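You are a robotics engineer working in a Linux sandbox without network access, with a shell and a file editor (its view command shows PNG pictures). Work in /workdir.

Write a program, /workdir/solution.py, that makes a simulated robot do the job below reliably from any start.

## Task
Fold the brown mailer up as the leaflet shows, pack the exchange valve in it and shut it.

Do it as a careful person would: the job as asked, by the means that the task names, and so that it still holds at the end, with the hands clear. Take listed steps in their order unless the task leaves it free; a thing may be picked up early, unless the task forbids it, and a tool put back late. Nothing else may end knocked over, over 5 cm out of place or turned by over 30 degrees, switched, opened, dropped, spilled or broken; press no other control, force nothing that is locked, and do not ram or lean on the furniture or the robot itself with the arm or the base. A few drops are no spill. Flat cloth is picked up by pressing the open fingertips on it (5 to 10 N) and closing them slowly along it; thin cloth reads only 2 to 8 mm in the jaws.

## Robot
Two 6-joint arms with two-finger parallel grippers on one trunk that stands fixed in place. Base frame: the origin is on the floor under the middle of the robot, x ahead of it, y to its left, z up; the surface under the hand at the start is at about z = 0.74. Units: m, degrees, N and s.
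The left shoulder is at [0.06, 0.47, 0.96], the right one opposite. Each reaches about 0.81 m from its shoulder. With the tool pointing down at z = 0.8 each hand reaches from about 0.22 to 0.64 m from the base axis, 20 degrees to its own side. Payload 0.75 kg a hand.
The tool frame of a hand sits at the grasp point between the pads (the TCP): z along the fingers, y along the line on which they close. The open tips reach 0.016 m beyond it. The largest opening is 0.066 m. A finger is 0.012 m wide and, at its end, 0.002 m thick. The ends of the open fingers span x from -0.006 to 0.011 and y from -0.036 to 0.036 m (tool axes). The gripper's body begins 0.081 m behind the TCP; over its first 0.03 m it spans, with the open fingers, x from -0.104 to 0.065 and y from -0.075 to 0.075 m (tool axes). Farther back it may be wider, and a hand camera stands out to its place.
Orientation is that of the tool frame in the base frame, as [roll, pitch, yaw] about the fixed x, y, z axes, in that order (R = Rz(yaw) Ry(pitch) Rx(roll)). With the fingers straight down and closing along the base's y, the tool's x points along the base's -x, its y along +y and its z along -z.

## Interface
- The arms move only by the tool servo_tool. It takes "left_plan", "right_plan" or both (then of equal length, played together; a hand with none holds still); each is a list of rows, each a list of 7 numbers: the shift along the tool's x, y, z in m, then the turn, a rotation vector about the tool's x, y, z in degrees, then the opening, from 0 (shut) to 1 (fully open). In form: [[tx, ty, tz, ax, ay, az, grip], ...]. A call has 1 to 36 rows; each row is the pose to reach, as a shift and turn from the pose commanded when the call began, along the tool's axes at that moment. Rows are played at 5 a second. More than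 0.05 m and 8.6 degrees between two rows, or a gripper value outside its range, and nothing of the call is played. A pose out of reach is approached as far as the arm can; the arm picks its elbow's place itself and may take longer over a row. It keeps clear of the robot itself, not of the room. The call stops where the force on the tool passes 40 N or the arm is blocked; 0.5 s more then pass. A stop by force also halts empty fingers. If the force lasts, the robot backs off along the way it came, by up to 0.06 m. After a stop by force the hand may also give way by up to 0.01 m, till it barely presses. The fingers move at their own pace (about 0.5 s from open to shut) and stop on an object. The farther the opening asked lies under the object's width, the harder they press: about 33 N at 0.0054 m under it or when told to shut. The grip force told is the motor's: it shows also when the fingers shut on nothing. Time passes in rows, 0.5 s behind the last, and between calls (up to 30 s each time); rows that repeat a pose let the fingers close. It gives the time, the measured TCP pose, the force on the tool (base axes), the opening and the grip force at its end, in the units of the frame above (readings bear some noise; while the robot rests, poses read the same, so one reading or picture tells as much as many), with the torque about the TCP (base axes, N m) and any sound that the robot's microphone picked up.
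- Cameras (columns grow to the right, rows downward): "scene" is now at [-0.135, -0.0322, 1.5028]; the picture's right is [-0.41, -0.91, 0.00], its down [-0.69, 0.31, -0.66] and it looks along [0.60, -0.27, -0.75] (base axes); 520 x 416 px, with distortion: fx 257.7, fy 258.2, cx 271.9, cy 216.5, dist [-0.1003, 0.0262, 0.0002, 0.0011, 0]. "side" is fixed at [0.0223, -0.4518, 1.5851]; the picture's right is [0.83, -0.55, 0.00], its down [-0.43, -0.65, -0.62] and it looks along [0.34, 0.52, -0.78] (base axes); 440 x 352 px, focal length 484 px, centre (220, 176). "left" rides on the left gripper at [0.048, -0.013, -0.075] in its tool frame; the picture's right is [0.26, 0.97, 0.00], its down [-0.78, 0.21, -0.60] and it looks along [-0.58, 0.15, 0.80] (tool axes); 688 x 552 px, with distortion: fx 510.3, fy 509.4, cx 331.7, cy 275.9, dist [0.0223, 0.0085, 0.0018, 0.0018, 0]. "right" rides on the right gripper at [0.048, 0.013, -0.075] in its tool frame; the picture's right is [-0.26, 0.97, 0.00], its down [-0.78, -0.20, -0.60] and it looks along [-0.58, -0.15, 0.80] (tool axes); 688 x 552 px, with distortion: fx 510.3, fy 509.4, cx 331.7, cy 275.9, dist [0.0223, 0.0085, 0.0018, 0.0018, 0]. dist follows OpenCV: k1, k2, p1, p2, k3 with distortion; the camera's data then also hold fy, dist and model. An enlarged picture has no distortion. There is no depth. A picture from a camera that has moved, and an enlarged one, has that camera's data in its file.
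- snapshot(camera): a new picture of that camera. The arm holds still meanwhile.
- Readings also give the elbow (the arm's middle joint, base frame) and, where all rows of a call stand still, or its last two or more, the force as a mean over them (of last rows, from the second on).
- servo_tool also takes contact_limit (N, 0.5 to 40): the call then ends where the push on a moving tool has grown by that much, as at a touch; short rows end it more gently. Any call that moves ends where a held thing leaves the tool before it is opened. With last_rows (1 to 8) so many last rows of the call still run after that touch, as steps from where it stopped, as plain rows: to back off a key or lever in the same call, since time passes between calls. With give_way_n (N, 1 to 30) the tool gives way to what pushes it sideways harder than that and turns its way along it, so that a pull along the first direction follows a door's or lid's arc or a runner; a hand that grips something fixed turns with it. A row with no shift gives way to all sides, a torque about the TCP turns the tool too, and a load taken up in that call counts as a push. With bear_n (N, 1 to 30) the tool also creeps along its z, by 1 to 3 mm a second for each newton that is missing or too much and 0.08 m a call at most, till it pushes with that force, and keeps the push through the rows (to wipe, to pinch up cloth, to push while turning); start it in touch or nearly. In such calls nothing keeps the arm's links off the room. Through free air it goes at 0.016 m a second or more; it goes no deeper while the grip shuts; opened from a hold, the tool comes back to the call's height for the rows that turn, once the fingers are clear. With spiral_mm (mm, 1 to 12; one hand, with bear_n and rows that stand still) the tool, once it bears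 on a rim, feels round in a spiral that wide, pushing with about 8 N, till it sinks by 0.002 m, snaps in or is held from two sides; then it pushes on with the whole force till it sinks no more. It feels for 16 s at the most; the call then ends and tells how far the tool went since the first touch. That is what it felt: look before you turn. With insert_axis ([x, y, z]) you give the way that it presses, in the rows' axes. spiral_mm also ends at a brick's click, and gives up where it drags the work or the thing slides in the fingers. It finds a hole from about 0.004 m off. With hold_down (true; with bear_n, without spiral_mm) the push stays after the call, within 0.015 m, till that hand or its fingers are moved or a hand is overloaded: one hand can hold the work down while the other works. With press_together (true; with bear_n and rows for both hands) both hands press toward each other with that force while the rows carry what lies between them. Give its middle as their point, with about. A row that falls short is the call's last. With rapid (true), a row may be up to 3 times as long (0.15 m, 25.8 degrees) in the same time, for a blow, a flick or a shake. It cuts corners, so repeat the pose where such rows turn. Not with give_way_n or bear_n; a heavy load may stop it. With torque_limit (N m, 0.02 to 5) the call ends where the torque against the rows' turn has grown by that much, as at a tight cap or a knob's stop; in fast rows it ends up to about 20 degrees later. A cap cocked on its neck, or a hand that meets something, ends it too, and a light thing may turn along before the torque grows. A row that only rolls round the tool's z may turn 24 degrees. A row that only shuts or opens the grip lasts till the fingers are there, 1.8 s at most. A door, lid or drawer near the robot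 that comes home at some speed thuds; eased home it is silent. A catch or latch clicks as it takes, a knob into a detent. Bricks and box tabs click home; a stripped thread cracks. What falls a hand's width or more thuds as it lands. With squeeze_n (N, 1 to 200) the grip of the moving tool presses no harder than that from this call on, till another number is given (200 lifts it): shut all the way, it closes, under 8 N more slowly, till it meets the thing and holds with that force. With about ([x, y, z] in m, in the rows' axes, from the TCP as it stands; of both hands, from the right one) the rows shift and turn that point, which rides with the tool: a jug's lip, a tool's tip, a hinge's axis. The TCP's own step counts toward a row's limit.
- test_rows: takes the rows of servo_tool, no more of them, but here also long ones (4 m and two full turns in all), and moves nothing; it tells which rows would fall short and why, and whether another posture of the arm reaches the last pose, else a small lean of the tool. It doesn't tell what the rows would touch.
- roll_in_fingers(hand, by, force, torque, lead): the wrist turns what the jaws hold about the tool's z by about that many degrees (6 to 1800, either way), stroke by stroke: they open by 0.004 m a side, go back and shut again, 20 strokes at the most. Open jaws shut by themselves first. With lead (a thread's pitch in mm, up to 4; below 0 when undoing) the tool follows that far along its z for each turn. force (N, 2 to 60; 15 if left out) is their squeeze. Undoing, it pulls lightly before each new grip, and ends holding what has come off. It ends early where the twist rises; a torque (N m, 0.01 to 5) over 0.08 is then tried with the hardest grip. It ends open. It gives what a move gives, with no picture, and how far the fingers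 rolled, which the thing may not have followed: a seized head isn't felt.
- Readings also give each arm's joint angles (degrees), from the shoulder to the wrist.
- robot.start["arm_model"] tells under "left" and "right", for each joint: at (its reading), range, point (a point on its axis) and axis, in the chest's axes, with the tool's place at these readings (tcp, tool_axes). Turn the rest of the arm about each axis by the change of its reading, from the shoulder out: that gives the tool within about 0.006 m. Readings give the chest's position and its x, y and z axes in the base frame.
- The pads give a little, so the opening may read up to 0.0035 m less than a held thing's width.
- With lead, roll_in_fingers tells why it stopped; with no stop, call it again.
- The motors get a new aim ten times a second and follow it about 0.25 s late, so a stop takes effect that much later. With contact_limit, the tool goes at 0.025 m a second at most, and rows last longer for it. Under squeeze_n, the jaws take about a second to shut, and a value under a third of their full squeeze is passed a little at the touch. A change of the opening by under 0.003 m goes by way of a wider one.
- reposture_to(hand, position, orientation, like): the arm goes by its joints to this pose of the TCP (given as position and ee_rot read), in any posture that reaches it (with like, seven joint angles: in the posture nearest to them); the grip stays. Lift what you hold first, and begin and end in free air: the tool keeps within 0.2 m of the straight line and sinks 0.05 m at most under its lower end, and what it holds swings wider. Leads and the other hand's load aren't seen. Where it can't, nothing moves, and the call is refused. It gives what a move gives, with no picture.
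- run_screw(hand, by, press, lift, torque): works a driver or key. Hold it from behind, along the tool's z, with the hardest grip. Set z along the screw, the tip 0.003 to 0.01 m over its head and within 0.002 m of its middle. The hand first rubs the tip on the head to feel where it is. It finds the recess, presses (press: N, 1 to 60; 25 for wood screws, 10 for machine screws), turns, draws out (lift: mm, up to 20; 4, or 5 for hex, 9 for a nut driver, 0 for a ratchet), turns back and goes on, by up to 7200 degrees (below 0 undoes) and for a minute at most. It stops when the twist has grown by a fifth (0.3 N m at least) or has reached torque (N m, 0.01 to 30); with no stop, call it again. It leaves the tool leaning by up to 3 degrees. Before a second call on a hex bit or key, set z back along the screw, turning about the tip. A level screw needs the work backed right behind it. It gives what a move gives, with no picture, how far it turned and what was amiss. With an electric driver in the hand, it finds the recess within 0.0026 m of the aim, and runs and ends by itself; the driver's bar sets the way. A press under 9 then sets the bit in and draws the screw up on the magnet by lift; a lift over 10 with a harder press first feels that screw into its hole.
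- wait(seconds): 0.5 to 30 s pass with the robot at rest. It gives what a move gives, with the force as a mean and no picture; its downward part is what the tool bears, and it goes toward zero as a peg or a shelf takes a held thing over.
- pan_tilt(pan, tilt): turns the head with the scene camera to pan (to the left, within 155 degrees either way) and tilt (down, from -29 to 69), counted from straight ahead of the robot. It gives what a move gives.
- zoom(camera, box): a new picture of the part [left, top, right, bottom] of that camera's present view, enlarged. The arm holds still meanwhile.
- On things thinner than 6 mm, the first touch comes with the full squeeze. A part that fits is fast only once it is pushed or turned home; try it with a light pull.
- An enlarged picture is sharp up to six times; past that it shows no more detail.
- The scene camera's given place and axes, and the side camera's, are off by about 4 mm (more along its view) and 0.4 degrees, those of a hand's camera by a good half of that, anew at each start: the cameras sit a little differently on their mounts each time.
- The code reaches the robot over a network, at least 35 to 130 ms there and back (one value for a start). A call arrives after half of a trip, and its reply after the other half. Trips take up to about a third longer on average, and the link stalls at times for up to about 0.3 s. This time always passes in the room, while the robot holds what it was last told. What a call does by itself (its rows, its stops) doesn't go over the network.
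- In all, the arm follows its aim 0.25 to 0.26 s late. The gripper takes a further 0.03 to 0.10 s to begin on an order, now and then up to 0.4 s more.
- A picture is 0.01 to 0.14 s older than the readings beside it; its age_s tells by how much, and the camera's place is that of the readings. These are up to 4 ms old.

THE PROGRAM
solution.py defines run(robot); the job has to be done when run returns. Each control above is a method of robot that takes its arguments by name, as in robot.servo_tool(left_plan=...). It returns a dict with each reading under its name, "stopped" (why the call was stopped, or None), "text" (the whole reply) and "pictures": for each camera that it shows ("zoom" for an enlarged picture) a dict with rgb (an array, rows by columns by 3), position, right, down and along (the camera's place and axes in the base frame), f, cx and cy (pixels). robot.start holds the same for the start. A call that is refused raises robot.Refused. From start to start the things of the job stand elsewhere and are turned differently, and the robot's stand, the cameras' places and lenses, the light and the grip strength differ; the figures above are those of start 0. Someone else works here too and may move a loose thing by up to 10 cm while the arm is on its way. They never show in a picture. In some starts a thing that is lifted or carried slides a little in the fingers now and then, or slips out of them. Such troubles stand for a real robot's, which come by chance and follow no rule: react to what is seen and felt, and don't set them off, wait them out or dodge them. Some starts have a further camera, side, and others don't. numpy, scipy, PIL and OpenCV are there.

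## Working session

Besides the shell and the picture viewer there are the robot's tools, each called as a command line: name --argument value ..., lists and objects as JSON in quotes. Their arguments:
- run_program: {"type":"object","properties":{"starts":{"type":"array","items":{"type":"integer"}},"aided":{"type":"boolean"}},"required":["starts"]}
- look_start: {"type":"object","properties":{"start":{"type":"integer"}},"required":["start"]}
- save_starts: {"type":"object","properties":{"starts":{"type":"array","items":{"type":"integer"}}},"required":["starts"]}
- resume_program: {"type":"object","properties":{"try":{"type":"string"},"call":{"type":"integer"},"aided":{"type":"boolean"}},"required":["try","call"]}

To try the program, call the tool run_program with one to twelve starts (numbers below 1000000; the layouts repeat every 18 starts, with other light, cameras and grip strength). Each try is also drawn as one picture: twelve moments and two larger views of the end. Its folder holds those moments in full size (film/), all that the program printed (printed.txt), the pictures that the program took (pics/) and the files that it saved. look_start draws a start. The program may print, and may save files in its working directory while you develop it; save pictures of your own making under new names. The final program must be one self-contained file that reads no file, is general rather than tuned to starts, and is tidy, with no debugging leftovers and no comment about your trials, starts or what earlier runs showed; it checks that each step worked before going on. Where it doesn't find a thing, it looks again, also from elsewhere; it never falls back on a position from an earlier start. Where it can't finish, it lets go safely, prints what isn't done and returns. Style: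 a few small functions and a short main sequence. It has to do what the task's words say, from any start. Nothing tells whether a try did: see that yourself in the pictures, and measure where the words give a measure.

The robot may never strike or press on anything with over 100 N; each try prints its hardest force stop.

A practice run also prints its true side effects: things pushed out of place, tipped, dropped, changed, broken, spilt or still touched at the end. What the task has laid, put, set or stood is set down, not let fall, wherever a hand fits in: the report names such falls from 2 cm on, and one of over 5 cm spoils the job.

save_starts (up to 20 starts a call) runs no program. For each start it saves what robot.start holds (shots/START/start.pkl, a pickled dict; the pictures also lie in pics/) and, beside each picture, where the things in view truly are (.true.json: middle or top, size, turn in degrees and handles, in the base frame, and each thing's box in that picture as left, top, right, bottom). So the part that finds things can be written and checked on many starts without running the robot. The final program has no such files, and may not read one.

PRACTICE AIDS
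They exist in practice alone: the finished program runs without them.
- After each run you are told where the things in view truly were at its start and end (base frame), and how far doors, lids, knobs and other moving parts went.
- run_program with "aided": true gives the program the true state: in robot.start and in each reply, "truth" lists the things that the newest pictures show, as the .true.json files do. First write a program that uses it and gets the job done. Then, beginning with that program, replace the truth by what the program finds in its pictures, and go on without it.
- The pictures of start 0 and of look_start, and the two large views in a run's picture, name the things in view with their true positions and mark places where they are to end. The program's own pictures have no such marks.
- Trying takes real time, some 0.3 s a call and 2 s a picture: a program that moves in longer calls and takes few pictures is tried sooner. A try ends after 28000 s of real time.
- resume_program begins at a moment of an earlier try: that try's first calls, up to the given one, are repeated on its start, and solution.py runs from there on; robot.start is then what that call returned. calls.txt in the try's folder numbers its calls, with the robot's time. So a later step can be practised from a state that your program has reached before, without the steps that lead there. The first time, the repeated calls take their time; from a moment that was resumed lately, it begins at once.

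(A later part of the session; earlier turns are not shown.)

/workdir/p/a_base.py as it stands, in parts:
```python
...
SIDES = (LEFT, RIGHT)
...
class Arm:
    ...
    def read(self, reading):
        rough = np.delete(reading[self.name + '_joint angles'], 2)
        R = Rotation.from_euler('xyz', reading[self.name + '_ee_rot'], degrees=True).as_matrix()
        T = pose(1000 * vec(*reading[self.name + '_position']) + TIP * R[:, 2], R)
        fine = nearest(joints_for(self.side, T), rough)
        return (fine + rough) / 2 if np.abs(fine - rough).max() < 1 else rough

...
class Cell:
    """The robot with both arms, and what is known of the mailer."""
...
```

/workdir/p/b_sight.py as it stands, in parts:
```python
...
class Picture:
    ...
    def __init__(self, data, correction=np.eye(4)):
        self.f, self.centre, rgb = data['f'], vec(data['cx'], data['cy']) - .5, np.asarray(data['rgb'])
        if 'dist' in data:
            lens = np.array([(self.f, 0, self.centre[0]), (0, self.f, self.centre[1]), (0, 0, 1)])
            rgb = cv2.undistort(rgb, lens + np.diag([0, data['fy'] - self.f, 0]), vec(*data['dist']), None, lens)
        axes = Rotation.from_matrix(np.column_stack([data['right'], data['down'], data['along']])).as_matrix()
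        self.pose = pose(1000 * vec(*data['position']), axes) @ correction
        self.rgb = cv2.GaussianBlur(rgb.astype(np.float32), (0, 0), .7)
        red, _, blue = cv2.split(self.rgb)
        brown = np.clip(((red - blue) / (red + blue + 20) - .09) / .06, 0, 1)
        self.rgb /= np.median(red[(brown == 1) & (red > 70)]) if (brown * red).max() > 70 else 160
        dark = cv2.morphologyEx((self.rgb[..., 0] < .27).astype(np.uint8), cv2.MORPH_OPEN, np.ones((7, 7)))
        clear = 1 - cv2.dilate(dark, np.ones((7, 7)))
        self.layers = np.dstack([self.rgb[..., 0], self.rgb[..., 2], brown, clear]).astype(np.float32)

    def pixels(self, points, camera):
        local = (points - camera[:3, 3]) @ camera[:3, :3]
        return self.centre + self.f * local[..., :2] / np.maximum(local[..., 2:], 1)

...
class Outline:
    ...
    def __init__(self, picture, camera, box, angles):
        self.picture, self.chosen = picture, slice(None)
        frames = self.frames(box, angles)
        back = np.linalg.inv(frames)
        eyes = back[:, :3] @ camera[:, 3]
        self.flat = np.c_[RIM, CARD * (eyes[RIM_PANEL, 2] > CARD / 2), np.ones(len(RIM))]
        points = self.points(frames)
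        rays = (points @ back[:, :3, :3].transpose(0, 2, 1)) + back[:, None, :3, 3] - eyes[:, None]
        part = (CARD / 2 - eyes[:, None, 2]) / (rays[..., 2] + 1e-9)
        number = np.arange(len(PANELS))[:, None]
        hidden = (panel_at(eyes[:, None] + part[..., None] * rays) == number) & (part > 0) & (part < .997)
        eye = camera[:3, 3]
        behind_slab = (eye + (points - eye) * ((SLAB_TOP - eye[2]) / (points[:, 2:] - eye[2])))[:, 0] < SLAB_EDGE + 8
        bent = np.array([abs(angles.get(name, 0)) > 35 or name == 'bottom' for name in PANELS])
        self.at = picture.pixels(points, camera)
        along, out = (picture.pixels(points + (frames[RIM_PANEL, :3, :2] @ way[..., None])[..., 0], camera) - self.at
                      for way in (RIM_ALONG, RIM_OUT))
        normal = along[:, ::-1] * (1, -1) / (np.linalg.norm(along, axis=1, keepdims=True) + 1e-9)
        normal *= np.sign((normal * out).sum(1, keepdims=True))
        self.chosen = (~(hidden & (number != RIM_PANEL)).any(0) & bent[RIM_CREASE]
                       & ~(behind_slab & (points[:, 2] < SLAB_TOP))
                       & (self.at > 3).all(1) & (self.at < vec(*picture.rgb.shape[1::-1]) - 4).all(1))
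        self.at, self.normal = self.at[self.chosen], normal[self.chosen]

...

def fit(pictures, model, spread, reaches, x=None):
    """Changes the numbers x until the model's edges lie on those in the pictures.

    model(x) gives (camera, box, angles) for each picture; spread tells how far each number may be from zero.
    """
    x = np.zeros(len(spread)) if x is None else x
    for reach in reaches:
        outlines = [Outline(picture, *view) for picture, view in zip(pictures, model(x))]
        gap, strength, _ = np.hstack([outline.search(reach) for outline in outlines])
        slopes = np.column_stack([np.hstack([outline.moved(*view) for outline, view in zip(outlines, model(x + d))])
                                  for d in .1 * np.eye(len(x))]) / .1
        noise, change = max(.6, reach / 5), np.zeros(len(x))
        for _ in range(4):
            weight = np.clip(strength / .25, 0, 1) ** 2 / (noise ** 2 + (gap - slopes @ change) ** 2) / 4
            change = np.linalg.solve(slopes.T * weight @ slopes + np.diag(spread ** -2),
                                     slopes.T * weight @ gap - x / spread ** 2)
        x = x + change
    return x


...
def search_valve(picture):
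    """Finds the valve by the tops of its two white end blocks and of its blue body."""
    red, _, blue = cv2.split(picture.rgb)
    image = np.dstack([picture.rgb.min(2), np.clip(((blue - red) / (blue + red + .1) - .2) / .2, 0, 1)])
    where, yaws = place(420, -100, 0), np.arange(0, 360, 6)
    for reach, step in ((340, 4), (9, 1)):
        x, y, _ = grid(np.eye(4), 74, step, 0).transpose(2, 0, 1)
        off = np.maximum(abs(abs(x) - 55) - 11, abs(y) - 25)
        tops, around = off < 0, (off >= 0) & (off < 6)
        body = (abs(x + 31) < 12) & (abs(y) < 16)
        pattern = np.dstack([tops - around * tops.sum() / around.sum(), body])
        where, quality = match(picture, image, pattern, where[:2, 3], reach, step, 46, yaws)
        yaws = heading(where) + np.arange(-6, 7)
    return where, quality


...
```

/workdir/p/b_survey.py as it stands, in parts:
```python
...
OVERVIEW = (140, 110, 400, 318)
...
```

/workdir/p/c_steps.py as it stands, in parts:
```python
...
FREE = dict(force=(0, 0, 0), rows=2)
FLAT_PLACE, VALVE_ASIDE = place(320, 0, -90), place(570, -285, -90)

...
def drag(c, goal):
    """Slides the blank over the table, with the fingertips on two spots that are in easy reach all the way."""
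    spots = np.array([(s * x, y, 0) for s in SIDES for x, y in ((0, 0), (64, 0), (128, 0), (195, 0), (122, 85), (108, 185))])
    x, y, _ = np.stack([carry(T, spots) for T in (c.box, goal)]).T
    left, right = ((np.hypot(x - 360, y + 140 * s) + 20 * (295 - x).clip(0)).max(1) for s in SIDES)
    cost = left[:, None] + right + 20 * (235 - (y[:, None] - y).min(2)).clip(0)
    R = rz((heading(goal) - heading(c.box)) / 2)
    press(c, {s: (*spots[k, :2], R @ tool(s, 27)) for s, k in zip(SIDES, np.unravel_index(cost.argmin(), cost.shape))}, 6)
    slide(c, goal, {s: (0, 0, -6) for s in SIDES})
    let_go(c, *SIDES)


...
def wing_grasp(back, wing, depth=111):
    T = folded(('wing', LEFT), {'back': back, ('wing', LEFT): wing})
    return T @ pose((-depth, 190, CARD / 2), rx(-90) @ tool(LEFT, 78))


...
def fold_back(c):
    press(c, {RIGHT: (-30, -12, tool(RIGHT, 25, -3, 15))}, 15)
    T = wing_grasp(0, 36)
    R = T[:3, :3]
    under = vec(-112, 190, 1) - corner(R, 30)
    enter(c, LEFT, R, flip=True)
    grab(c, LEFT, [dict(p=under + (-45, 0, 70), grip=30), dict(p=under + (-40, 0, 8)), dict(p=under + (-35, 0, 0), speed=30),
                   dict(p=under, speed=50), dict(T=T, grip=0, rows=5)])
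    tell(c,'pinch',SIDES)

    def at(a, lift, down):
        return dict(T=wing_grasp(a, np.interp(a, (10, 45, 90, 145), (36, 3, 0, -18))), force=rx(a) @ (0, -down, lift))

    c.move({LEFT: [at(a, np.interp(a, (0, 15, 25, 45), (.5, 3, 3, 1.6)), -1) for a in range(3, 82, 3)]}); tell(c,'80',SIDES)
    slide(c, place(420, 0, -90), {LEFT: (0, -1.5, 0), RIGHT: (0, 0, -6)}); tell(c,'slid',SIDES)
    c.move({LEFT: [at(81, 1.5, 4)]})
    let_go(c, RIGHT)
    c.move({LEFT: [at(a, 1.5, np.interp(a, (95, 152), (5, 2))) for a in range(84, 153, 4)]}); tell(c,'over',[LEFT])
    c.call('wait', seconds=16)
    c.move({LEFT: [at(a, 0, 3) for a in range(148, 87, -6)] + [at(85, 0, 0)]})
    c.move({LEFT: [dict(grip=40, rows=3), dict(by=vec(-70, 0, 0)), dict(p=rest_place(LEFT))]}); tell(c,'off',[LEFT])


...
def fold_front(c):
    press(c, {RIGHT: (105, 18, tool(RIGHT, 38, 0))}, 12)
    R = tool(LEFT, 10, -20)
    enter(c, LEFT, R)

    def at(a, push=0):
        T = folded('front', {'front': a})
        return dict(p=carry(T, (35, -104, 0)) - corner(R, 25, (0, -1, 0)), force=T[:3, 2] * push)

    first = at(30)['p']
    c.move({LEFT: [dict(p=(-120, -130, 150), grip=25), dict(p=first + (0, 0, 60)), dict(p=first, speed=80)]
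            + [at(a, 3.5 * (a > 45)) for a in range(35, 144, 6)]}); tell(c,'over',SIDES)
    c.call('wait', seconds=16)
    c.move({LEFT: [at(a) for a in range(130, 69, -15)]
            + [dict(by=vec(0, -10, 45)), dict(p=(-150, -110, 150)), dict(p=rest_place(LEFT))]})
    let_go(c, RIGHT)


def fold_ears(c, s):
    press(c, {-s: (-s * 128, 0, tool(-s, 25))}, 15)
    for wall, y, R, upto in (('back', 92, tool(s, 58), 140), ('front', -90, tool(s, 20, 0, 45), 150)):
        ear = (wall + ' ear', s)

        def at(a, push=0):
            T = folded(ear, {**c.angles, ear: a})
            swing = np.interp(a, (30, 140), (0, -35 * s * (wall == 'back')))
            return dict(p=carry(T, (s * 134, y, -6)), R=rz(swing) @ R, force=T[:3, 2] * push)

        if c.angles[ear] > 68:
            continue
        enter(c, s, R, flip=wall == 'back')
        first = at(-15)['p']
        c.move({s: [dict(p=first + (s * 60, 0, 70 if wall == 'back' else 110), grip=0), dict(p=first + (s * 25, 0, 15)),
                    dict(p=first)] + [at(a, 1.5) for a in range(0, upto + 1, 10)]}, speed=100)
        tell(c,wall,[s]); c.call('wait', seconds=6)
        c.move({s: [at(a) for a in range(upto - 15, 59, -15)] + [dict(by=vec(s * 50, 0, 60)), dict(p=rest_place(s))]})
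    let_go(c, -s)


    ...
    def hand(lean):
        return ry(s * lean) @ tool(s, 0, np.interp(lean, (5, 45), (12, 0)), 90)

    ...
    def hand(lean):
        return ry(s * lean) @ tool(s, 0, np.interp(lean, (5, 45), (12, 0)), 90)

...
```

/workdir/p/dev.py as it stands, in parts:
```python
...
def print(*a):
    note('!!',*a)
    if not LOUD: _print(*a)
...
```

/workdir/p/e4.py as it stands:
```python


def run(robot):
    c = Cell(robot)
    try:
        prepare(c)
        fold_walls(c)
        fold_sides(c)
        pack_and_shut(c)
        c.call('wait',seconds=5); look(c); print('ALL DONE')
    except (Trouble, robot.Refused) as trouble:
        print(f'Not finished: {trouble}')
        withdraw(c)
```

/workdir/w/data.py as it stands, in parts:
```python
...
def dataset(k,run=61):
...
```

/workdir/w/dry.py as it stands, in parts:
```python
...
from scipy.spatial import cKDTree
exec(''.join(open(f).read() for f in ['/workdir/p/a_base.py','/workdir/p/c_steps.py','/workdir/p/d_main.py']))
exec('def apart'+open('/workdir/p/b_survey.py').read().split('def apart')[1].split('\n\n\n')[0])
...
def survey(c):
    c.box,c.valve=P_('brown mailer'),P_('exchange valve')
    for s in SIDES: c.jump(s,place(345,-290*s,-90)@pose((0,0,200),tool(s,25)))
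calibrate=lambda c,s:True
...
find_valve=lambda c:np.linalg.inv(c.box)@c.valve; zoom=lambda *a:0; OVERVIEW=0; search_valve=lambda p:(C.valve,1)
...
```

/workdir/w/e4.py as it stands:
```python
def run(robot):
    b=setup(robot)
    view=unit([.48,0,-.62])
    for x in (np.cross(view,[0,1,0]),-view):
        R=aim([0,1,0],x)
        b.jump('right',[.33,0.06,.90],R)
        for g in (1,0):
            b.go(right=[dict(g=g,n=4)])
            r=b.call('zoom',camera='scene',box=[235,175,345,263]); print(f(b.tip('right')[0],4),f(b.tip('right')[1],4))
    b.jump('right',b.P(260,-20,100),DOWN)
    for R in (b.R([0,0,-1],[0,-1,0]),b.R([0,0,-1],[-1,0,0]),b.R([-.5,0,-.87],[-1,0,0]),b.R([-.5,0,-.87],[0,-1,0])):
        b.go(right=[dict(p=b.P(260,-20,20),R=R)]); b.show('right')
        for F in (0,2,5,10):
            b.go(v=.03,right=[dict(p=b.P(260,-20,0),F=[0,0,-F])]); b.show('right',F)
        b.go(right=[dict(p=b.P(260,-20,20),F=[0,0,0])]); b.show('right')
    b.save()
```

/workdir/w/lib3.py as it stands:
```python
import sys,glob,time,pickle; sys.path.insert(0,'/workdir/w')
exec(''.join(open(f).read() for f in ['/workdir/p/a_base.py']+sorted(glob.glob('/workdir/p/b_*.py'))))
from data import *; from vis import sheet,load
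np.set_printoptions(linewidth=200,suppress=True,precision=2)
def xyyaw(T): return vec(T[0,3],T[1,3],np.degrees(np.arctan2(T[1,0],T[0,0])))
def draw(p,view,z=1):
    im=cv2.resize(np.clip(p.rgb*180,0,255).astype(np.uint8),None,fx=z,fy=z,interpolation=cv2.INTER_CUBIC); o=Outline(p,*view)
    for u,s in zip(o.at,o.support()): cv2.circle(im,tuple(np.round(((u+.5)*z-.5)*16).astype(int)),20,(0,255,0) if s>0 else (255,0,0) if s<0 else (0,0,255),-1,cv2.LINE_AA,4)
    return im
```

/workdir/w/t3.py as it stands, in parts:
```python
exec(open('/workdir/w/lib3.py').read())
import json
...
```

View /workdir/w/a.png

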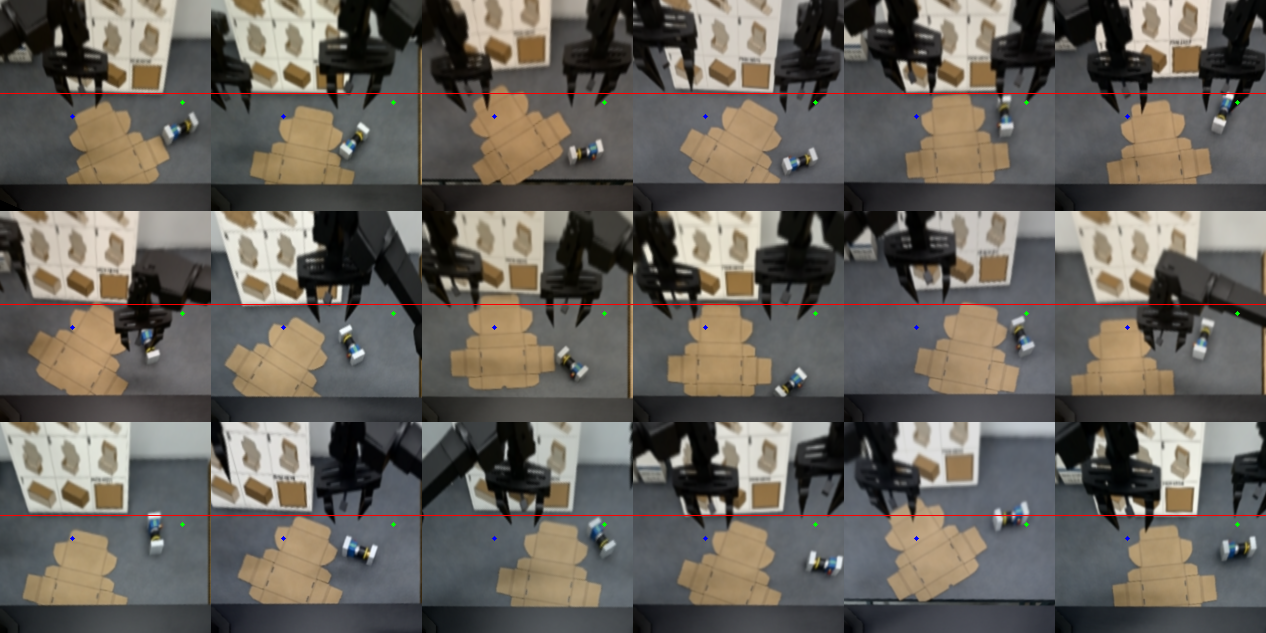

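```bash
cd /workdir; sed -i 's/FLAT_PLACE, VALVE_ASIDE = place(320, 0, -90)/FLAT_PLACE, VALVE_ASIDE = place(306, 0, -90)/; s/pose((-depth, 190, CARD \/ 2)/pose((-depth, 182, CARD \/ 2)/; s/under = vec(-112, 190, 1)/under = vec(-112, 182, 1)/; s/(295 - x).clip(0)/(290 - x).clip(0)/; s/(235 - (y/(255 - (y/; s/R @ tool(s, 27)/R @ tool(s, 29)/; s/press(c, {RIGHT: (-30, -12, tool(RIGHT, 25, -3, 15))}, 15)/press(c, {RIGHT: (-30, -10, tool(RIGHT, 25, -3, 15))}, 15)/; s/press(c, {RIGHT: (105, 18, tool(RIGHT, 38, 0))}, 12)/press(c, {RIGHT: (108, 14, tool(RIGHT, 40, 0))}, 12)/; s/press(c, {-s: (-s \* 128, 0, tool(-s, 25))}, 15)/press(c, {-s: (-s * 128, -5, tool(-s, 29))}, 15)/' p/c_steps.py; sed -i 's/< 16$/< 12/' p/d_main.py; sed -i 's/if d<14/if d<(25 if n=="slab" else 14)/' w/dry.py; python w/dry.py 4 | grep @ | cut -c1-190; for k in 3 7 11 12; do python w/dry.py $k slide | cut -c1-190; done; ./mk p/e4.py
```

```text
set the valve aside 1 N q1<51 q3 0..27 q4 59..81 q5 -151..-70 step 5 leaflet 1@[334,211,12]
fold the back wall up -1 F q1<56 q3 -124..-69 q4 -84..-55 q5 -41..157 step 9 leaflet 3@[-106,182,15] table 2@[-121,179,14]
lift the front wall 1 N q1<58 q3 -94..13 q4 36..83 q5 -44..60 step 8 slab 31@[40,-75,47]
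fold the left ears in -1 N q1<36 q3 21..29 q4 30..63 q5 -126..-105 step 3 front 8@[-65,-37,35]
fold the right ears in 1 F q1<49 q3 -116..-24 q4 -70..-29 q5 14..56 step 11 valve 10@[131,83,30]
roll the left wall into it -1 N q1<41 q3 36..67 q4 25..62 q5 -104..-80 step 7 Lwing 2@[-118,80,125] Lfront ear 3@[-80,-61,42] front 8@[-80,-80,42]
roll the left wall into it -1 F q1<48 q3 -171..-93 q4 -77..-35 q5 -61..43 step 13 table 7@[-208,-30,7] Lfront ear 0@[-95,-38,20] hand 12@[-81,-38,31]
roll the right wall into i -1 N q1<44 q3 26..34 q4 26..54 q5 84..113 step 5 lid 7@[-17,-9,5]
roll the right wall into i 1 N q1<41 q3 36..67 q4 25..62 q5 -104..-80 step 7 Rwing 0@[118,63,125] front 7@[80,-66,42] Rfront ear 7@[80,-61,42]
roll the right wall into i 1 F q1<48 q3 -171..-93 q4 -77..-35 q5 -61..43 step 13 table 7@[208,-30,7] Rfront ear 0@[95,-38,20] hand 12@[81,-38,31]
pack the valve 1 N q1<58 q3 -15..-6 q4 27..69 q5 -64..-26 step 10 leaflet 10@[285,152,12] lid 6@[0,8,15]
fold the tuck flap and the 1 F q1<44 q3 -117..98 q4 -84..-32 q5 -83..87 step 14 lid 1@[57,59,126]
fold the tuck flap and the -1 F q1<44 q3 -102..98 q4 -84..-33 q5 -53..48 step 14 lid 1@[-60,57,126] flap 1@[-52,58,187] Lwing 3@[-52,58,187]
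shut the lid 1 N q1<65 q3 46..55 q4 72..87 q5 -128..-110 step 8 back 0@[55,69,32] Rback ear 5@[55,69,32] Router 7@[55,69,32]
shut the lid -1 N q1<47 q3 -60..0 q4 24..73 q5 -63..23 step 12 slab 20@[30,-71,67]
slide the blank into reach -1 N q1<32 q3 29..96 q4 16..76 q5 -128..-71 step 16 
slide the blank into reach 1 N q1<38 q3 0..54 q4 12..65 q5 -103..0 step 7 
slide the blank into reach -1 N q1<29 q3 24..98 q4 15..85 q5 -138..-69 step 17 
slide the blank into reach 1 N q1<52 q3 -9..36 q4 28..67 q5 -103..17 step 10 
slide the blank into reach -1 N q1<36 q3 22..63 q4 30..82 q5 -137..-82 step 7 hand 0@[83,120,7]
slide the blank into reach 1 N q1<57 q3 22..50 q4 29..57 q5 -93..-47 step 7 hand 0@[180,93,7]
slide the blank into reach -1 N q1<23 q3 25..83 q4 20..78 q5 -148..-80 step 12 
slide the blank into reach 1 N q1<51 q3 10..36 q4 34..61 q5 -95..-19 step 10 
```

```bash
cd /workdir; python - <<'E'
s=open('p/b_sight.py').read()
a=s.index("        self.rgb = cv2.Gauss"); b=s.index("    def pixels(")
s=s[:a]+'''        red, _, blue = cv2.split(cv2.GaussianBlur(rgb.astype(np.float32), (0, 0), .7))
        brown = np.clip(((red - blue) / (red + blue + 20) - .09) / .06, 0, 1)
        card = np.median(red[(brown == 1) & (red > 70)]) if (brown * red).max() > 70 else 160
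        dark = cv2.morphologyEx((red < .27 * card).astype(np.uint8), cv2.MORPH_OPEN, np.ones((7, 7)))
        clear = 1 - cv2.dilate(dark, np.ones((7, 7)))
        self.layers = np.dstack([red / card, blue / card, brown, clear]).astype(np.float32)

'''+s[b:]
s=s.replace("picture.rgb.shape[1::-1]","picture.layers.shape[1::-1]")
s=s.replace("    red, _, blue = cv2.split(picture.rgb)\n    image = np.dstack([picture.rgb.min(2),","    red, blue, *_ = cv2.split(picture.layers)\n    image = np.dstack([np.minimum(red, blue),")
open('p/b_sight.py','w').write(s)
s=open('w/lib3.py').read()
s=s.replace("np.clip(p.rgb*180,0,255)","np.clip(np.dstack([p.layers[...,0],p.layers[...,:2].mean(2),p.layers[...,1]])*180,0,255)").replace("sorted(glob.glob('/workdir/p/b_*.py'))","sorted(glob.glob('/workdir/p/b_*.py'))")
open('w/lib3.py','w').write(s)
E
sed -i 's/R @ tool(s, 29)/R @ tool(s, 29, 10)/; s/place(570, -285, -90)/place(576, -290, -90)/' p/c_steps.py; for k in 3 7 12; do python w/dry.py $k slide | cut -c1-190; done
cat > w/t4.py <<'E'
# offline check of survey+calibrate on recorded data
exec(open('/workdir/w/lib3.py').read())
import resource
note=print; f=lambda v,n=0:np.round(v,n).tolist()
exec(open('/workdir/p/c_steps.py').read())
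for k in (7,12,2):
    st,D,T=dataset(k); hand={n:[(p,r) for m,p,r in D if m==n] for n in('left','right')}
    for h in hand.values(): del h[3]
    class R:
        start=st; cur=None
        def zoom(s,camera,box): print(' zoom',box); return {'pictures':{'zoom':D[0][1] if box==list(OVERVIEW) else D[1][1]}}
        def reposture_to(s,hand,**a): s.h=hand; return {}
        def pan_tilt(s,**a): return {}
        def wait(s,**a): s.cur=hand[s.h].pop(0); return s.cur[1]
        def snapshot(s,camera): return {'pictures':{camera:s.cur[0]}}
    c=Cell(R()); t=time.process_time(); survey(c); print(xyyaw(c.box),[calibrate(c,s) for s in SIDES],xyyaw(c.box),xyyaw(find_valve(c)),time.process_time()-t)
print(resource.getrusage(0).ru_maxrss/1e3)
E
python w/t4.py; ./mk p/e4.py
```

```text
slide the blank into reach -1 N q1<36 q3 26..75 q4 26..86 q5 -110..-73 step 8 
slide the blank into reach 1 N q1<43 q3 21..57 q4 24..74 q5 -97..-19 step 7 
slide the blank into reach -1 N q1<32 q3 20..76 q4 25..93 q5 -125..-72 step 8 
slide the blank into reach 1 N q1<60 q3 9..36 q4 34..81 q5 -97..2 step 13 
slide the blank into reach -1 N q1<26 q3 22..66 q4 30..84 q5 -130..-80 step 6 
slide the blank into reach 1 N q1<56 q3 27..36 q4 40..73 q5 -91..-33 step 12 
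 zoom [140, 110, 400, 318]
 zoom [120, 181, 311, 334]
 zoom [121, 181, 311, 333]
calibrated -1 q0.99 off[-0.4, -0.4, -0.2, 2.0, -0.5, -0.9] shift[-3.3, 5.6, -0.7]
 zoom [121, 181, 311, 333]
calibrated 1 q0.99 off[-0.6, -0.1, 0.4, 1.3, 1.0, -0.5] shift[0.3, 2.7, 1.2]
 zoom [140, 110, 400, 318]
[ 281.4   230.94 -122.35] [np.True_, np.True_] [ 281.37  230.82 -122.32] [198.53 287.44 149.32] 2.5392150239999998
 zoom [140, 110, 400, 318]
 zoom [137, 189, 300, 319]
 zoom [134, 190, 300, 323]
calibrated -1 q1.00 off[-0.4, 0.5, -0.2, 1.3, -1.1, 1.3] shift[-7.2, 5.7, 3.4]
 zoom [134, 190, 300, 323]
calibrated 1 q1.00 off[1.0, -0.7, 0.0, -2.8, 1.3, 2.7] shift[2.3, 7.7, -4.9]
 zoom [140, 110, 400, 318]
[ 249.46  186.71 -103.68] [np.True_, np.True_] [ 249.5   186.62 -103.65] [268.36 321.58 -70.35] 2.545684766
 zoom [140, 110, 400, 318]
 zoom [175, 174, 321, 291]
 zoom [174, 173, 319, 289]
calibrated -1 q1.00 off[-1.1, 0.4, -0.5, 4.2, 1.7, 0.4] shift[4.1, -0.3, 2.2]
 zoom [174, 173, 319, 289]
calibrated 1 q1.00 off[-0.6, -0.2, 0.0, 1.7, -0.5, -2.3] shift[-4.8, -7.9, 0.1]
 zoom [140, 110, 400, 318]
[371.88  77.56 -58.24] [np.True_, np.True_] [371.7   77.5  -58.24] [ 211.95 -166.1   162.24] 2.708679646
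197.772
```

run_program --starts '[0,1,2,3,6,7,9,11,12,14]' --aided true

```text
start 0: the program ran to its end; ended at 689 s after 239 calls; force stops 1, the hardest at 40 N; side effects: none; picture: runs/063_start0/film.png
truly, at the start (base frame, m): brown mailer middle [0.287, -0.005, 0.741], turned -66.0 degrees; exchange valve middle [0.435, -0.263, 0.763], turned -63.0 degrees; brown mailer inside top [0.29, -0.003, 0.743], turned -66.0 degrees; brown mailer back wall middle [0.367, 0.031, 0.741], turned to -0.0 degrees (shut 90.0, open 0.0); brown mailer left back ear middle [0.317, 0.141, 0.741], turned to 0.0 degrees (shut 90.0, open 0.0); brown mailer left lid wing middle [0.403, 0.166, 0.741], turned to 0.0 degrees (shut 90.0, open 0.0); brown mailer lid middle [0.446, 0.066, 0.741], turned to -0.0 degrees (shut 90.0, open 0.0); brown mailer left outer wall middle [0.235, 0.112, 0.741], turned to -0.0 degrees (shut 90.0, open 0.0); brown mailer left wall top middle [0.222, 0.141, 0.741], turned to 0.0 degrees (shut 90.0, open 0.0); brown mailer left inner wall middle [0.209, 0.17, 0.741], turned to 0.0 degrees (shut 90.0, open 0.0); brown mailer tuck flap middle [0.522, 0.1, 0.741], turned to -0.0 degrees (shut 90.0, open 0.0); brown mailer right back ear middle [0.415, -0.08, 0.741], turned to 0.0 degrees (shut 90.0, open 0.0); brown mailer front wall middle [0.206, -0.04, 0.741], turned to 0.0 degrees (shut 90.0, open 0.0); brown mailer right lid wing middle [0.491, -0.032, 0.741], turned to 0.0 degrees (shut 90.0, open 0.0); brown mailer right inner wall middle [0.364, -0.18, 0.741], turned to 0.0 degrees (shut 90.0, open 0.0); brown mailer right outer wall middle [0.338, -0.121, 0.741], turned to -0.0 degrees (shut 90.0, open 0.0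)
truly, at the end (base frame, m): brown mailer middle [0.431, -0.003, 0.741], turned -99.0 degrees; exchange valve middle [0.573, -0.299, 0.763], turned -91.0 degrees; brown mailer inside top [0.435, -0.004, 0.743], turned -99.0 degrees; brown mailer left inner wall middle [0.451, 0.118, 0.814], turned to -1.8 degrees (shut 90.0, open 0.0); brown mailer right lid wing middle [0.484, -0.122, 0.858], turned to 0.1 degrees (shut 90.0, open 0.0); brown mailer left lid wing middle [0.519, 0.092, 0.858], turned to 2.3 degrees (shut 90.0, open 0.0); brown mailer left wall top middle [0.454, 0.132, 0.786], turned to 73.3 degrees (shut 90.0, open 0.0); brown mailer right inner wall middle [0.4, -0.193, 0.743], turned to 0.0 degrees (shut 90.0, open 0.0); brown mailer right wall top middle [0.405, -0.161, 0.742], turned to 0.2 degrees (shut 90.0, open 0.0); brown mailer left outer wall middle [0.451, 0.114, 0.762], turned to 45.4 degrees (shut 90.0, open 0.0); brown mailer right front ear middle [0.379, -0.093, 0.772], turned to 85.9 degrees (shut 90.0, open 0.0); brown mailer left front ear middle [0.411, 0.098, 0.772], turned to 85.9 degrees (shut 90.0, open 0.0); brown mailer right outer wall middle [0.41, -0.129, 0.742], turned to 0.6 degrees (shut 90.0, open 0.0); brown mailer right back ear middle [0.451, -0.108, 0.772], turned to 79.0 degrees (shut 90.0, open 0.0); brown mailer left back ear middle [0.483, 0.089, 0.772], turned to 80.3 degrees (shut 90.0, open 0.0); brown mailer tuck flap middle [0.51, -0.017, 0.939], turned to 0.1 degrees (shut 90.0, open 0.0)
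truly, parts that move: brown mailer back wall turns from 90 (shut) to 0 (open) degrees: -0 at the start, -0 to 143.4 on the way, 83.8 at the end; brown mailer left back ear turns from 90 (shut) to 0 (open) degrees: 0 at the start, -16.4 to 136.8 on the way, 80.3 at the end; brown mailer left lid wing turns from 90 (shut) to 0 (open) degrees: 0 at the start, -14.2 to 34.9 on the way, 2.3 at the end; brown mailer lid turns from 90 (shut) to 0 (open) degrees: -0 at the start, -0.4 to 14.5 on the way, 0.1 at the end; brown mailer left outer wall turns from 90 (shut) to 0 (open) degrees: -0 at the start, -0.3 to 91.8 on the way, 45.4 at the end; brown mailer left wall top turns from 90 (shut) to 0 (open) degrees: 0 at the start, -0.1 to 122.8 on the way, 73.3 at the end; brown mailer left inner wall turns from 90 (shut) to 0 (open) degrees: 0 at the start, -11.7 to 111.1 on the way, -1.8 at the end; brown mailer tuck flap turns from 90 (shut) to 0 (open) degrees: -0 at the start, -0 to 0.1 on the way, 0.1 at the end
roll the left wall into its slots: a move was stopped (stopped in row 9 (left hand): the force on the tool passed its limit at 40 N (the readings are from after the stop); the commanded pose is now the measured one)
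Not finished: could not roll the left wall into its slots

start 1: the program ran to its end; ended at 85 s after 61 calls; force stops 0; side effects: none; picture: runs/063_start1/film.png
truly, at the start (base frame, m): brown mailer middle [0.265, 0.113, 0.741], turned -101.0 degrees; exchange valve middle [0.387, -0.107, 0.763], turned -39.0 degrees; brown mailer inside top [0.269, 0.112, 0.743], turned -101.0 degrees; brown mailer left inner wall middle [0.303, 0.3, 0.741], turned to 0.0 degrees (shut 90.0, open 0.0); brown mailer left wall top middle [0.297, 0.269, 0.741], turned to 0.0 degrees (shut 90.0, open 0.0); brown mailer left back ear middle [0.374, 0.214, 0.741], turned to 0.0 degrees (shut 90.0, open 0.0); brown mailer left outer wall middle [0.29, 0.238, 0.741], turned to -0.0 degrees (shut 90.0, open 0.0); brown mailer left lid wing middle [0.459, 0.184, 0.741], turned to 0.0 degrees (shut 90.0, open 0.0); brown mailer left front ear middle [0.204, 0.248, 0.741], turned to -0.0 degrees (shut 90.0, open 0.0); brown mailer back wall middle [0.352, 0.095, 0.741], turned to -0.0 degrees (shut 90.0, open 0.0); brown mailer lid middle [0.436, 0.078, 0.741], turned to -0.0 degrees (shut 90.0, open 0.0); brown mailer right wall top middle [0.234, -0.044, 0.741], turned to 0.0 degrees (shut 90.0, open 0.0); brown mailer right back ear middle [0.326, -0.023, 0.741], turned to 0.0 degrees (shut 90.0, open 0.0); brown mailer right inner wall middle [0.227, -0.075, 0.741], turned to 0.0 degrees (shut 90.0, open 0.0); brown mailer right outer wall middle [0.24, -0.012, 0.741], turned to -0.0 degrees (shut 90.0, open 0.0); brown mailer front wall middle [0.179, 0.13, 0.741], turned to 0.0 degrees (shut 90.0, open 0.0)
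truly, at the end (base frame, m): brown mailer middle [0.265, 0.113, 0.741], turned -101.0 degrees; exchange valve middle [0.567, -0.241, 0.763], turned -70.0 degrees; brown mailer inside top [0.269, 0.112, 0.743], turned -101.0 degrees; brown mailer left inner wall middle [0.303, 0.3, 0.741], turned to 0.0 degrees (shut 90.0, open 0.0); brown mailer right inner wall middle [0.227, -0.075, 0.741], turned to 0.0 degrees (shut 90.0, open 0.0); brown mailer left wall top middle [0.297, 0.269, 0.741], turned to 0.0 degrees (shut 90.0, open 0.0); brown mailer right wall top middle [0.234, -0.044, 0.741], turned to 0.0 degrees (shut 90.0, open 0.0); brown mailer left outer wall middle [0.29, 0.238, 0.741], turned to -0.0 degrees (shut 90.0, open 0.0); brown mailer right outer wall middle [0.24, -0.012, 0.741], turned to -0.0 degrees (shut 90.0, open 0.0); brown mailer left front ear middle [0.204, 0.248, 0.741], turned to -0.0 degrees (shut 90.0, open 0.0); brown mailer left back ear middle [0.374, 0.214, 0.741], turned to 0.0 degrees (shut 90.0, open 0.0); brown mailer right back ear middle [0.326, -0.023, 0.741], turned to 0.0 degrees (shut 90.0, open 0.0); brown mailer left lid wing middle [0.459, 0.184, 0.741], turned to 0.0 degrees (shut 90.0, open 0.0); brown mailer right lid wing middle [0.416, -0.028, 0.741], turned to 0.0 degrees (shut 90.0, open 0.0); brown mailer front wall middle [0.179, 0.13, 0.741], turned to 0.0 degrees (shut 90.0, open 0.0); brown mailer back wall middle [0.352, 0.095, 0.741], turned to -0.0 degrees (shut 90.0, open 0.0)
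truly, parts that move: brown mailer left inner wall turns from 90 (shut) to 0 (open) degrees: 0 at the start, 0 to 0 on the way, 0 at the end; brown mailer left wall top turns from 90 (shut) to 0 (open) degrees: 0 at the start, 0 to 0 on the way, 0 at the end; brown mailer left back ear turns from 90 (shut) to 0 (open) degrees: 0 at the start, 0 to 0 on the way, 0 at the end; brown mailer left outer wall turns from 90 (shut) to 0 (open) degrees: -0 at the start, -0 to -0 on the way, -0 at the end; brown mailer left lid wing turns from 90 (shut) to 0 (open) degrees: 0 at the start, 0 to 0 on the way, 0 at the end; brown mailer left front ear turns from 90 (shut) to 0 (open) degrees: -0 at the start, -0 to -0 on the way, -0 at the end; brown mailer back wall turns from 90 (shut) to 0 (open) degrees: -0 at the start, -0 to -0 on the way, -0 at the end; brown mailer lid turns from 90 (shut) to 0 (open) degrees: -0 at the start, -0 to -0 on the way, -0 at the end
set the valve aside: a hand has lost its hold
Not finished: a hand has lost its hold

start 2: the program ran to its end; ended at 583 s after 207 calls; force stops 1, the hardest at 40 N; side effects: none; picture: runs/063_start2/film.png
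truly, at the start (base frame, m): brown mailer middle [0.373, 0.084, 0.741], turned -58.0 degrees; exchange valve middle [0.346, -0.184, 0.763], turned 104.0 degrees; brown mailer inside top [0.377, 0.086, 0.743], turned -58.0 degrees; brown mailer left back ear middle [0.383, 0.233, 0.741], turned to 0.0 degrees (shut 90.0, open 0.0); brown mailer left outer wall middle [0.306, 0.192, 0.741], turned to -0.0 degrees (shut 90.0, open 0.0); brown mailer left wall top middle [0.289, 0.22, 0.741], turned to 0.0 degrees (shut 90.0, open 0.0); brown mailer left inner wall middle [0.272, 0.247, 0.741], turned to 0.0 degrees (shut 90.0, open 0.0); brown mailer back wall middle [0.448, 0.131, 0.741], turned to -0.0 degrees (shut 90.0, open 0.0); brown mailer left lid wing middle [0.465, 0.269, 0.741], turned to 0.0 degrees (shut 90.0, open 0.0); brown mailer left front ear middle [0.236, 0.141, 0.741], turned to -0.0 degrees (shut 90.0, open 0.0); brown mailer right front ear middle [0.364, -0.065, 0.741], turned to -0.0 degrees (shut 90.0, open 0.0); brown mailer lid middle [0.521, 0.176, 0.741], turned to -0.0 degrees (shut 90.0, open 0.0); brown mailer front wall middle [0.299, 0.038, 0.741], turned to 0.0 degrees (shut 90.0, open 0.0); brown mailer right wall top middle [0.458, -0.052, 0.741], turned to 0.0 degrees (shut 90.0, open 0.0); brown mailer right outer wall middle [0.441, -0.024, 0.741], turned to -0.0 degrees (shut 90.0, open 0.0); brown mailer right inner wall middle [0.475, -0.079, 0.741], turned to 0.0 degrees (shut 90.0, open 0.0)
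truly, at the end (base frame, m): brown mailer middle [0.423, -0.015, 0.741], turned -100.0 degrees; exchange valve middle [0.577, -0.288, 0.763], turned 90.0 degrees; brown mailer inside top [0.427, -0.015, 0.743], turned -100.0 degrees; brown mailer left inner wall middle [0.445, 0.115, 0.815], turned to 23.7 degrees (shut 90.0, open 0.0); brown mailer left lid wing middle [0.508, 0.081, 0.858], turned to 2.4 degrees (shut 90.0, open 0.0); brown mailer right lid wing middle [0.473, -0.133, 0.858], turned to 0.0 degrees (shut 90.0, open 0.0); brown mailer left wall top middle [0.446, 0.124, 0.785], turned to 41.1 degrees (shut 90.0, open 0.0); brown mailer right inner wall middle [0.391, -0.204, 0.743], turned to 0.0 degrees (shut 90.0, open 0.0); brown mailer right wall top middle [0.396, -0.172, 0.742], turned to 0.4 degrees (shut 90.0, open 0.0); brown mailer left outer wall middle [0.443, 0.103, 0.762], turned to 43.6 degrees (shut 90.0, open 0.0); brown mailer right outer wall middle [0.402, -0.14, 0.742], turned to 0.6 degrees (shut 90.0, open 0.0); brown mailer left back ear middle [0.475, 0.077, 0.772], turned to 80.3 degrees (shut 90.0, open 0.0); brown mailer left front ear middle [0.402, 0.081, 0.772], turned to 98.6 degrees (shut 90.0, open 0.0); brown mailer right front ear middle [0.371, -0.102, 0.772], turned to 91.0 degrees (shut 90.0, open 0.0); brown mailer right back ear middle [0.442, -0.119, 0.772], turned to 79.9 degrees (shut 90.0, open 0.0); brown mailer tuck flap middle [0.497, -0.027, 0.939], turned to 0.1 degrees (shut 90.0, open 0.0)
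truly, parts that move: brown mailer left back ear turns from 90 (shut) to 0 (open) degrees: 0 at the start, -18.8 to 135.9 on the way, 80.3 at the end; brown mailer left outer wall turns from 90 (shut) to 0 (open) degrees: -0 at the start, -2.7 to 85.8 on the way, 43.6 at the end; brown mailer left wall top turns from 90 (shut) to 0 (open) degrees: 0 at the start, 0 to 78.2 on the way, 41.1 at the end; brown mailer left inner wall turns from 90 (shut) to 0 (open) degrees: 0 at the start, 0 to 48.2 on the way, 23.7 at the end; brown mailer back wall turns from 90 (shut) to 0 (open) degrees: -0 at the start, -0 to 144.4 on the way, 84.4 at the end; brown mailer left lid wing turns from 90 (shut) to 0 (open) degrees: 0 at the start, -13.6 to 36.8 on the way, 2.4 at the end; brown mailer left front ear turns from 90 (shut) to 0 (open) degrees: -0 at the start, -4.7 to 168 on the way, 98.6 at the end; brown mailer right front ear turns from 90 (shut) to 0 (open) degrees: -0 at the start, -4.7 to 155.4 on the way, 91 at the end
roll the left wall into its slots: a joint of the left arm would reach its end
roll the left wall into its slots: a joint of the left arm would reach its end
roll the left wall into its slots: a move was stopped (stopped in row 4 (right hand): the force on the tool passed its limit at 40 N (the readings are from after the stop); the commanded pose is now the measured one)
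Not finished: could not roll the left wall into its slots

start 3: the program ran to its end; ended at 122 s after 82 calls; force stops 0; side effects: none; picture: runs/063_start3/film.png
truly, at the start (base frame, m): brown mailer middle [0.3, 0.086, 0.741], turned -120.0 degrees; exchange valve middle [0.3, -0.204, 0.763], turned -70.0 degrees; brown mailer inside top [0.304, 0.084, 0.743], turned -120.0 degrees; brown mailer right back ear middle [0.316, -0.062, 0.741], turned to 0.0 degrees (shut 90.0, open 0.0); brown mailer right lid wing middle [0.399, -0.095, 0.741], turned to 0.0 degrees (shut 90.0, open 0.0); brown mailer right inner wall middle [0.205, -0.08, 0.741], turned to 0.0 degrees (shut 90.0, open 0.0); brown mailer right wall top middle [0.221, -0.053, 0.741], turned to 0.0 degrees (shut 90.0, open 0.0); brown mailer right outer wall middle [0.237, -0.024, 0.741], turned to -0.0 degrees (shut 90.0, open 0.0); brown mailer lid middle [0.452, 0.0, 0.741], turned to -0.0 degrees (shut 90.0, open 0.0); brown mailer back wall middle [0.377, 0.043, 0.741], turned to -0.0 degrees (shut 90.0, open 0.0); brown mailer tuck flap middle [0.524, -0.041, 0.741], turned to -0.0 degrees (shut 90.0, open 0.0); brown mailer left front ear middle [0.285, 0.234, 0.741], turned to -0.0 degrees (shut 90.0, open 0.0); brown mailer left outer wall middle [0.363, 0.197, 0.741], turned to -0.0 degrees (shut 90.0, open 0.0); brown mailer left wall top middle [0.379, 0.225, 0.741], turned to 0.0 degrees (shut 90.0, open 0.0); brown mailer front wall middle [0.224, 0.13, 0.741], turned to 0.0 degrees (shut 90.0, open 0.0); brown mailer left inner wall middle [0.395, 0.253, 0.741], turned to 0.0 degrees (shut 90.0, open 0.0)
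truly, at the end (base frame, m): brown mailer middle [0.3, 0.086, 0.741], turned -120.0 degrees; exchange valve middle [0.573, -0.294, 0.763], turned -91.0 degrees; brown mailer inside top [0.304, 0.084, 0.743], turned -120.0 degrees; brown mailer left inner wall middle [0.395, 0.253, 0.741], turned to 0.0 degrees (shut 90.0, open 0.0); brown mailer right inner wall middle [0.205, -0.08, 0.741], turned to 0.0 degrees (shut 90.0, open 0.0); brown mailer left wall top middle [0.379, 0.225, 0.741], turned to 0.0 degrees (shut 90.0, open 0.0); brown mailer right wall top middle [0.221, -0.053, 0.741], turned to 0.0 degrees (shut 90.0, open 0.0); brown mailer left outer wall middle [0.363, 0.197, 0.741], turned to -0.0 degrees (shut 90.0, open 0.0); brown mailer right outer wall middle [0.237, -0.024, 0.741], turned to -0.0 degrees (shut 90.0, open 0.0); brown mailer left front ear middle [0.285, 0.234, 0.741], turned to -0.0 degrees (shut 90.0, open 0.0); brown mailer left back ear middle [0.435, 0.149, 0.741], turned to 0.0 degrees (shut 90.0, open 0.0); brown mailer right back ear middle [0.316, -0.062, 0.741], turned to 0.0 degrees (shut 90.0, open 0.0); brown mailer left lid wing middle [0.506, 0.094, 0.741], turned to 0.0 degrees (shut 90.0, open 0.0); brown mailer right lid wing middle [0.399, -0.095, 0.741], turned to 0.0 degrees (shut 90.0, open 0.0); brown mailer front wall middle [0.224, 0.13, 0.741], turned to 0.0 degrees (shut 90.0, open 0.0); brown mailer back wall middle [0.377, 0.043, 0.741], turned to -0.0 degrees (shut 90.0, open 0.0)
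truly, parts that move: brown mailer right back ear turns from 90 (shut) to 0 (open) degrees: 0 at the start, 0 to 0 on the way, 0 at the end; brown mailer right lid wing turns from 90 (shut) to 0 (open) degrees: 0 at the start, 0 to 0 on the way, 0 at the end; brown mailer right inner wall turns from 90 (shut) to 0 (open) degrees: 0 at the start, 0 to 0 on the way, 0 at the end; brown mailer right wall top turns from 90 (shut) to 0 (open) degrees: 0 at the start, 0 to 0 on the way, 0 at the end; brown mailer right outer wall turns from 90 (shut) to 0 (open) degrees: -0 at the start, -0 to -0 on the way, -0 at the end; brown mailer lid turns from 90 (shut) to 0 (open) degrees: -0 at the start, -0 to -0 on the way, -0 at the end; brown mailer back wall turns from 90 (shut) to 0 (open) degrees: -0 at the start, -0 to -0 on the way, -0 at the end; brown mailer tuck flap turns from 90 (shut) to 0 (open) degrees: -0 at the start, -0 to -0 on the way, -0 at the end
Not finished: could not set the valve aside

start 6: the program ran to its end; ended at 911 s after 317 calls; force stops 0; side effects: exchange valve was dropped, not set down; exchange valve was let fall 7 cm into its place; picture: runs/063_start6/film.png
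truly, at the start (base frame, m): brown mailer middle [0.335, 0.174, 0.741], turned -121.0 degrees; exchange valve middle [0.417, -0.123, 0.763], turned -163.0 degrees; brown mailer inside top [0.339, 0.172, 0.743], turned -121.0 degrees; brown mailer right inner wall middle [0.238, 0.009, 0.741], turned to 0.0 degrees (shut 90.0, open 0.0); brown mailer right wall top middle [0.254, 0.037, 0.741], turned to 0.0 degrees (shut 90.0, open 0.0); brown mailer right back ear middle [0.349, 0.026, 0.741], turned to 0.0 degrees (shut 90.0, open 0.0); brown mailer right outer wall middle [0.271, 0.065, 0.741], turned to -0.0 degrees (shut 90.0, open 0.0); brown mailer right lid wing middle [0.432, -0.008, 0.741], turned to 0.0 degrees (shut 90.0, open 0.0); brown mailer left outer wall middle [0.4, 0.284, 0.741], turned to -0.0 degrees (shut 90.0, open 0.0); brown mailer left wall top middle [0.417, 0.312, 0.741], turned to 0.0 degrees (shut 90.0, open 0.0); brown mailer left inner wall middle [0.433, 0.339, 0.741], turned to 0.0 degrees (shut 90.0, open 0.0); brown mailer right front ear middle [0.199, 0.114, 0.741], turned to -0.0 degrees (shut 90.0, open 0.0); brown mailer left front ear middle [0.322, 0.323, 0.741], turned to -0.0 degrees (shut 90.0, open 0.0); brown mailer left back ear middle [0.472, 0.235, 0.741], turned to 0.0 degrees (shut 90.0, open 0.0); brown mailer back wall middle [0.411, 0.13, 0.741], turned to -0.0 degrees (shut 90.0, open 0.0); brown mailer front wall middle [0.26, 0.219, 0.741], turned to 0.0 degrees (shut 90.0, open 0.0)
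truly, at the end (base frame, m): brown mailer middle [0.441, 0.192, 0.741], turned -120.0 degrees; exchange valve middle [0.283, -0.043, 0.763], turned -120.0 degrees; brown mailer inside top [0.445, 0.19, 0.743], turned -120.0 degrees; brown mailer left lid wing middle [0.552, 0.253, 0.858], turned to 1.9 degrees (shut 90.0, open 0.0); brown mailer right lid wing middle [0.444, 0.065, 0.858], turned to -0.5 degrees (shut 90.0, open 0.0); brown mailer left wall top middle [0.489, 0.275, 0.8], turned to 86.6 degrees (shut 90.0, open 0.0); brown mailer right wall top middle [0.393, 0.11, 0.799], turned to 93.7 degrees (shut 90.0, open 0.0); brown mailer left outer wall middle [0.491, 0.277, 0.771], turned to 89.5 degrees (shut 90.0, open 0.0); brown mailer left front ear middle [0.46, 0.291, 0.769], turned to 89.5 degrees (shut 90.0, open 0.0); brown mailer right outer wall middle [0.392, 0.107, 0.771], turned to 89.5 degrees (shut 90.0, open 0.0); brown mailer left inner wall middle [0.487, 0.271, 0.771], turned to 92.7 degrees (shut 90.0, open 0.0); brown mailer left back ear middle [0.519, 0.257, 0.771], turned to 89.5 degrees (shut 90.0, open 0.0); brown mailer right front ear middle [0.365, 0.127, 0.769], turned to 89.5 degrees (shut 90.0, open 0.0); brown mailer right inner wall middle [0.395, 0.113, 0.771], turned to 85.6 degrees (shut 90.0, open 0.0); brown mailer right back ear middle [0.423, 0.093, 0.771], turned to 89.5 degrees (shut 90.0, open 0.0); drying sachet carton middle [0.78, 0.51, 0.766], turned -90.0 degrees
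truly, parts that move: brown mailer right inner wall turns from 90 (shut) to 0 (open) degrees: 0 at the start, 0 to 110 on the way, 85.6 at the end; brown mailer right wall top turns from 90 (shut) to 0 (open) degrees: 0 at the start, -0.3 to 98.7 on the way, 93.7 at the end; brown mailer right back ear turns from 90 (shut) to 0 (open) degrees: 0 at the start, -5.9 to 135.3 on the way, 89.5 at the end; brown mailer right outer wall turns from 90 (shut) to 0 (open) degrees: -0 at the start, -0.1 to 90 on the way, 89.5 at the end; brown mailer right lid wing turns from 90 (shut) to 0 (open) degrees: 0 at the start, -0.5 to 1.5 on the way, -0.5 at the end; brown mailer left outer wall turns from 90 (shut) to 0 (open) degrees: -0 at the start, -0.2 to 91.5 on the way, 89.5 at the end; brown mailer left wall top turns from 90 (shut) to 0 (open) degrees: 0 at the start, -0.1 to 88 on the way, 86.6 at the end; brown mailer left inner wall turns from 90 (shut) to 0 (open) degrees: 0 at the start, 0 to 111 on the way, 92.7 at the end
roll the left wall into its slots: a joint of the left arm would reach its end
pack the valve: a place is out of the right arm's reach
pack the valve: a place is out of the right arm's reach
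Not finished: could not pack the valve

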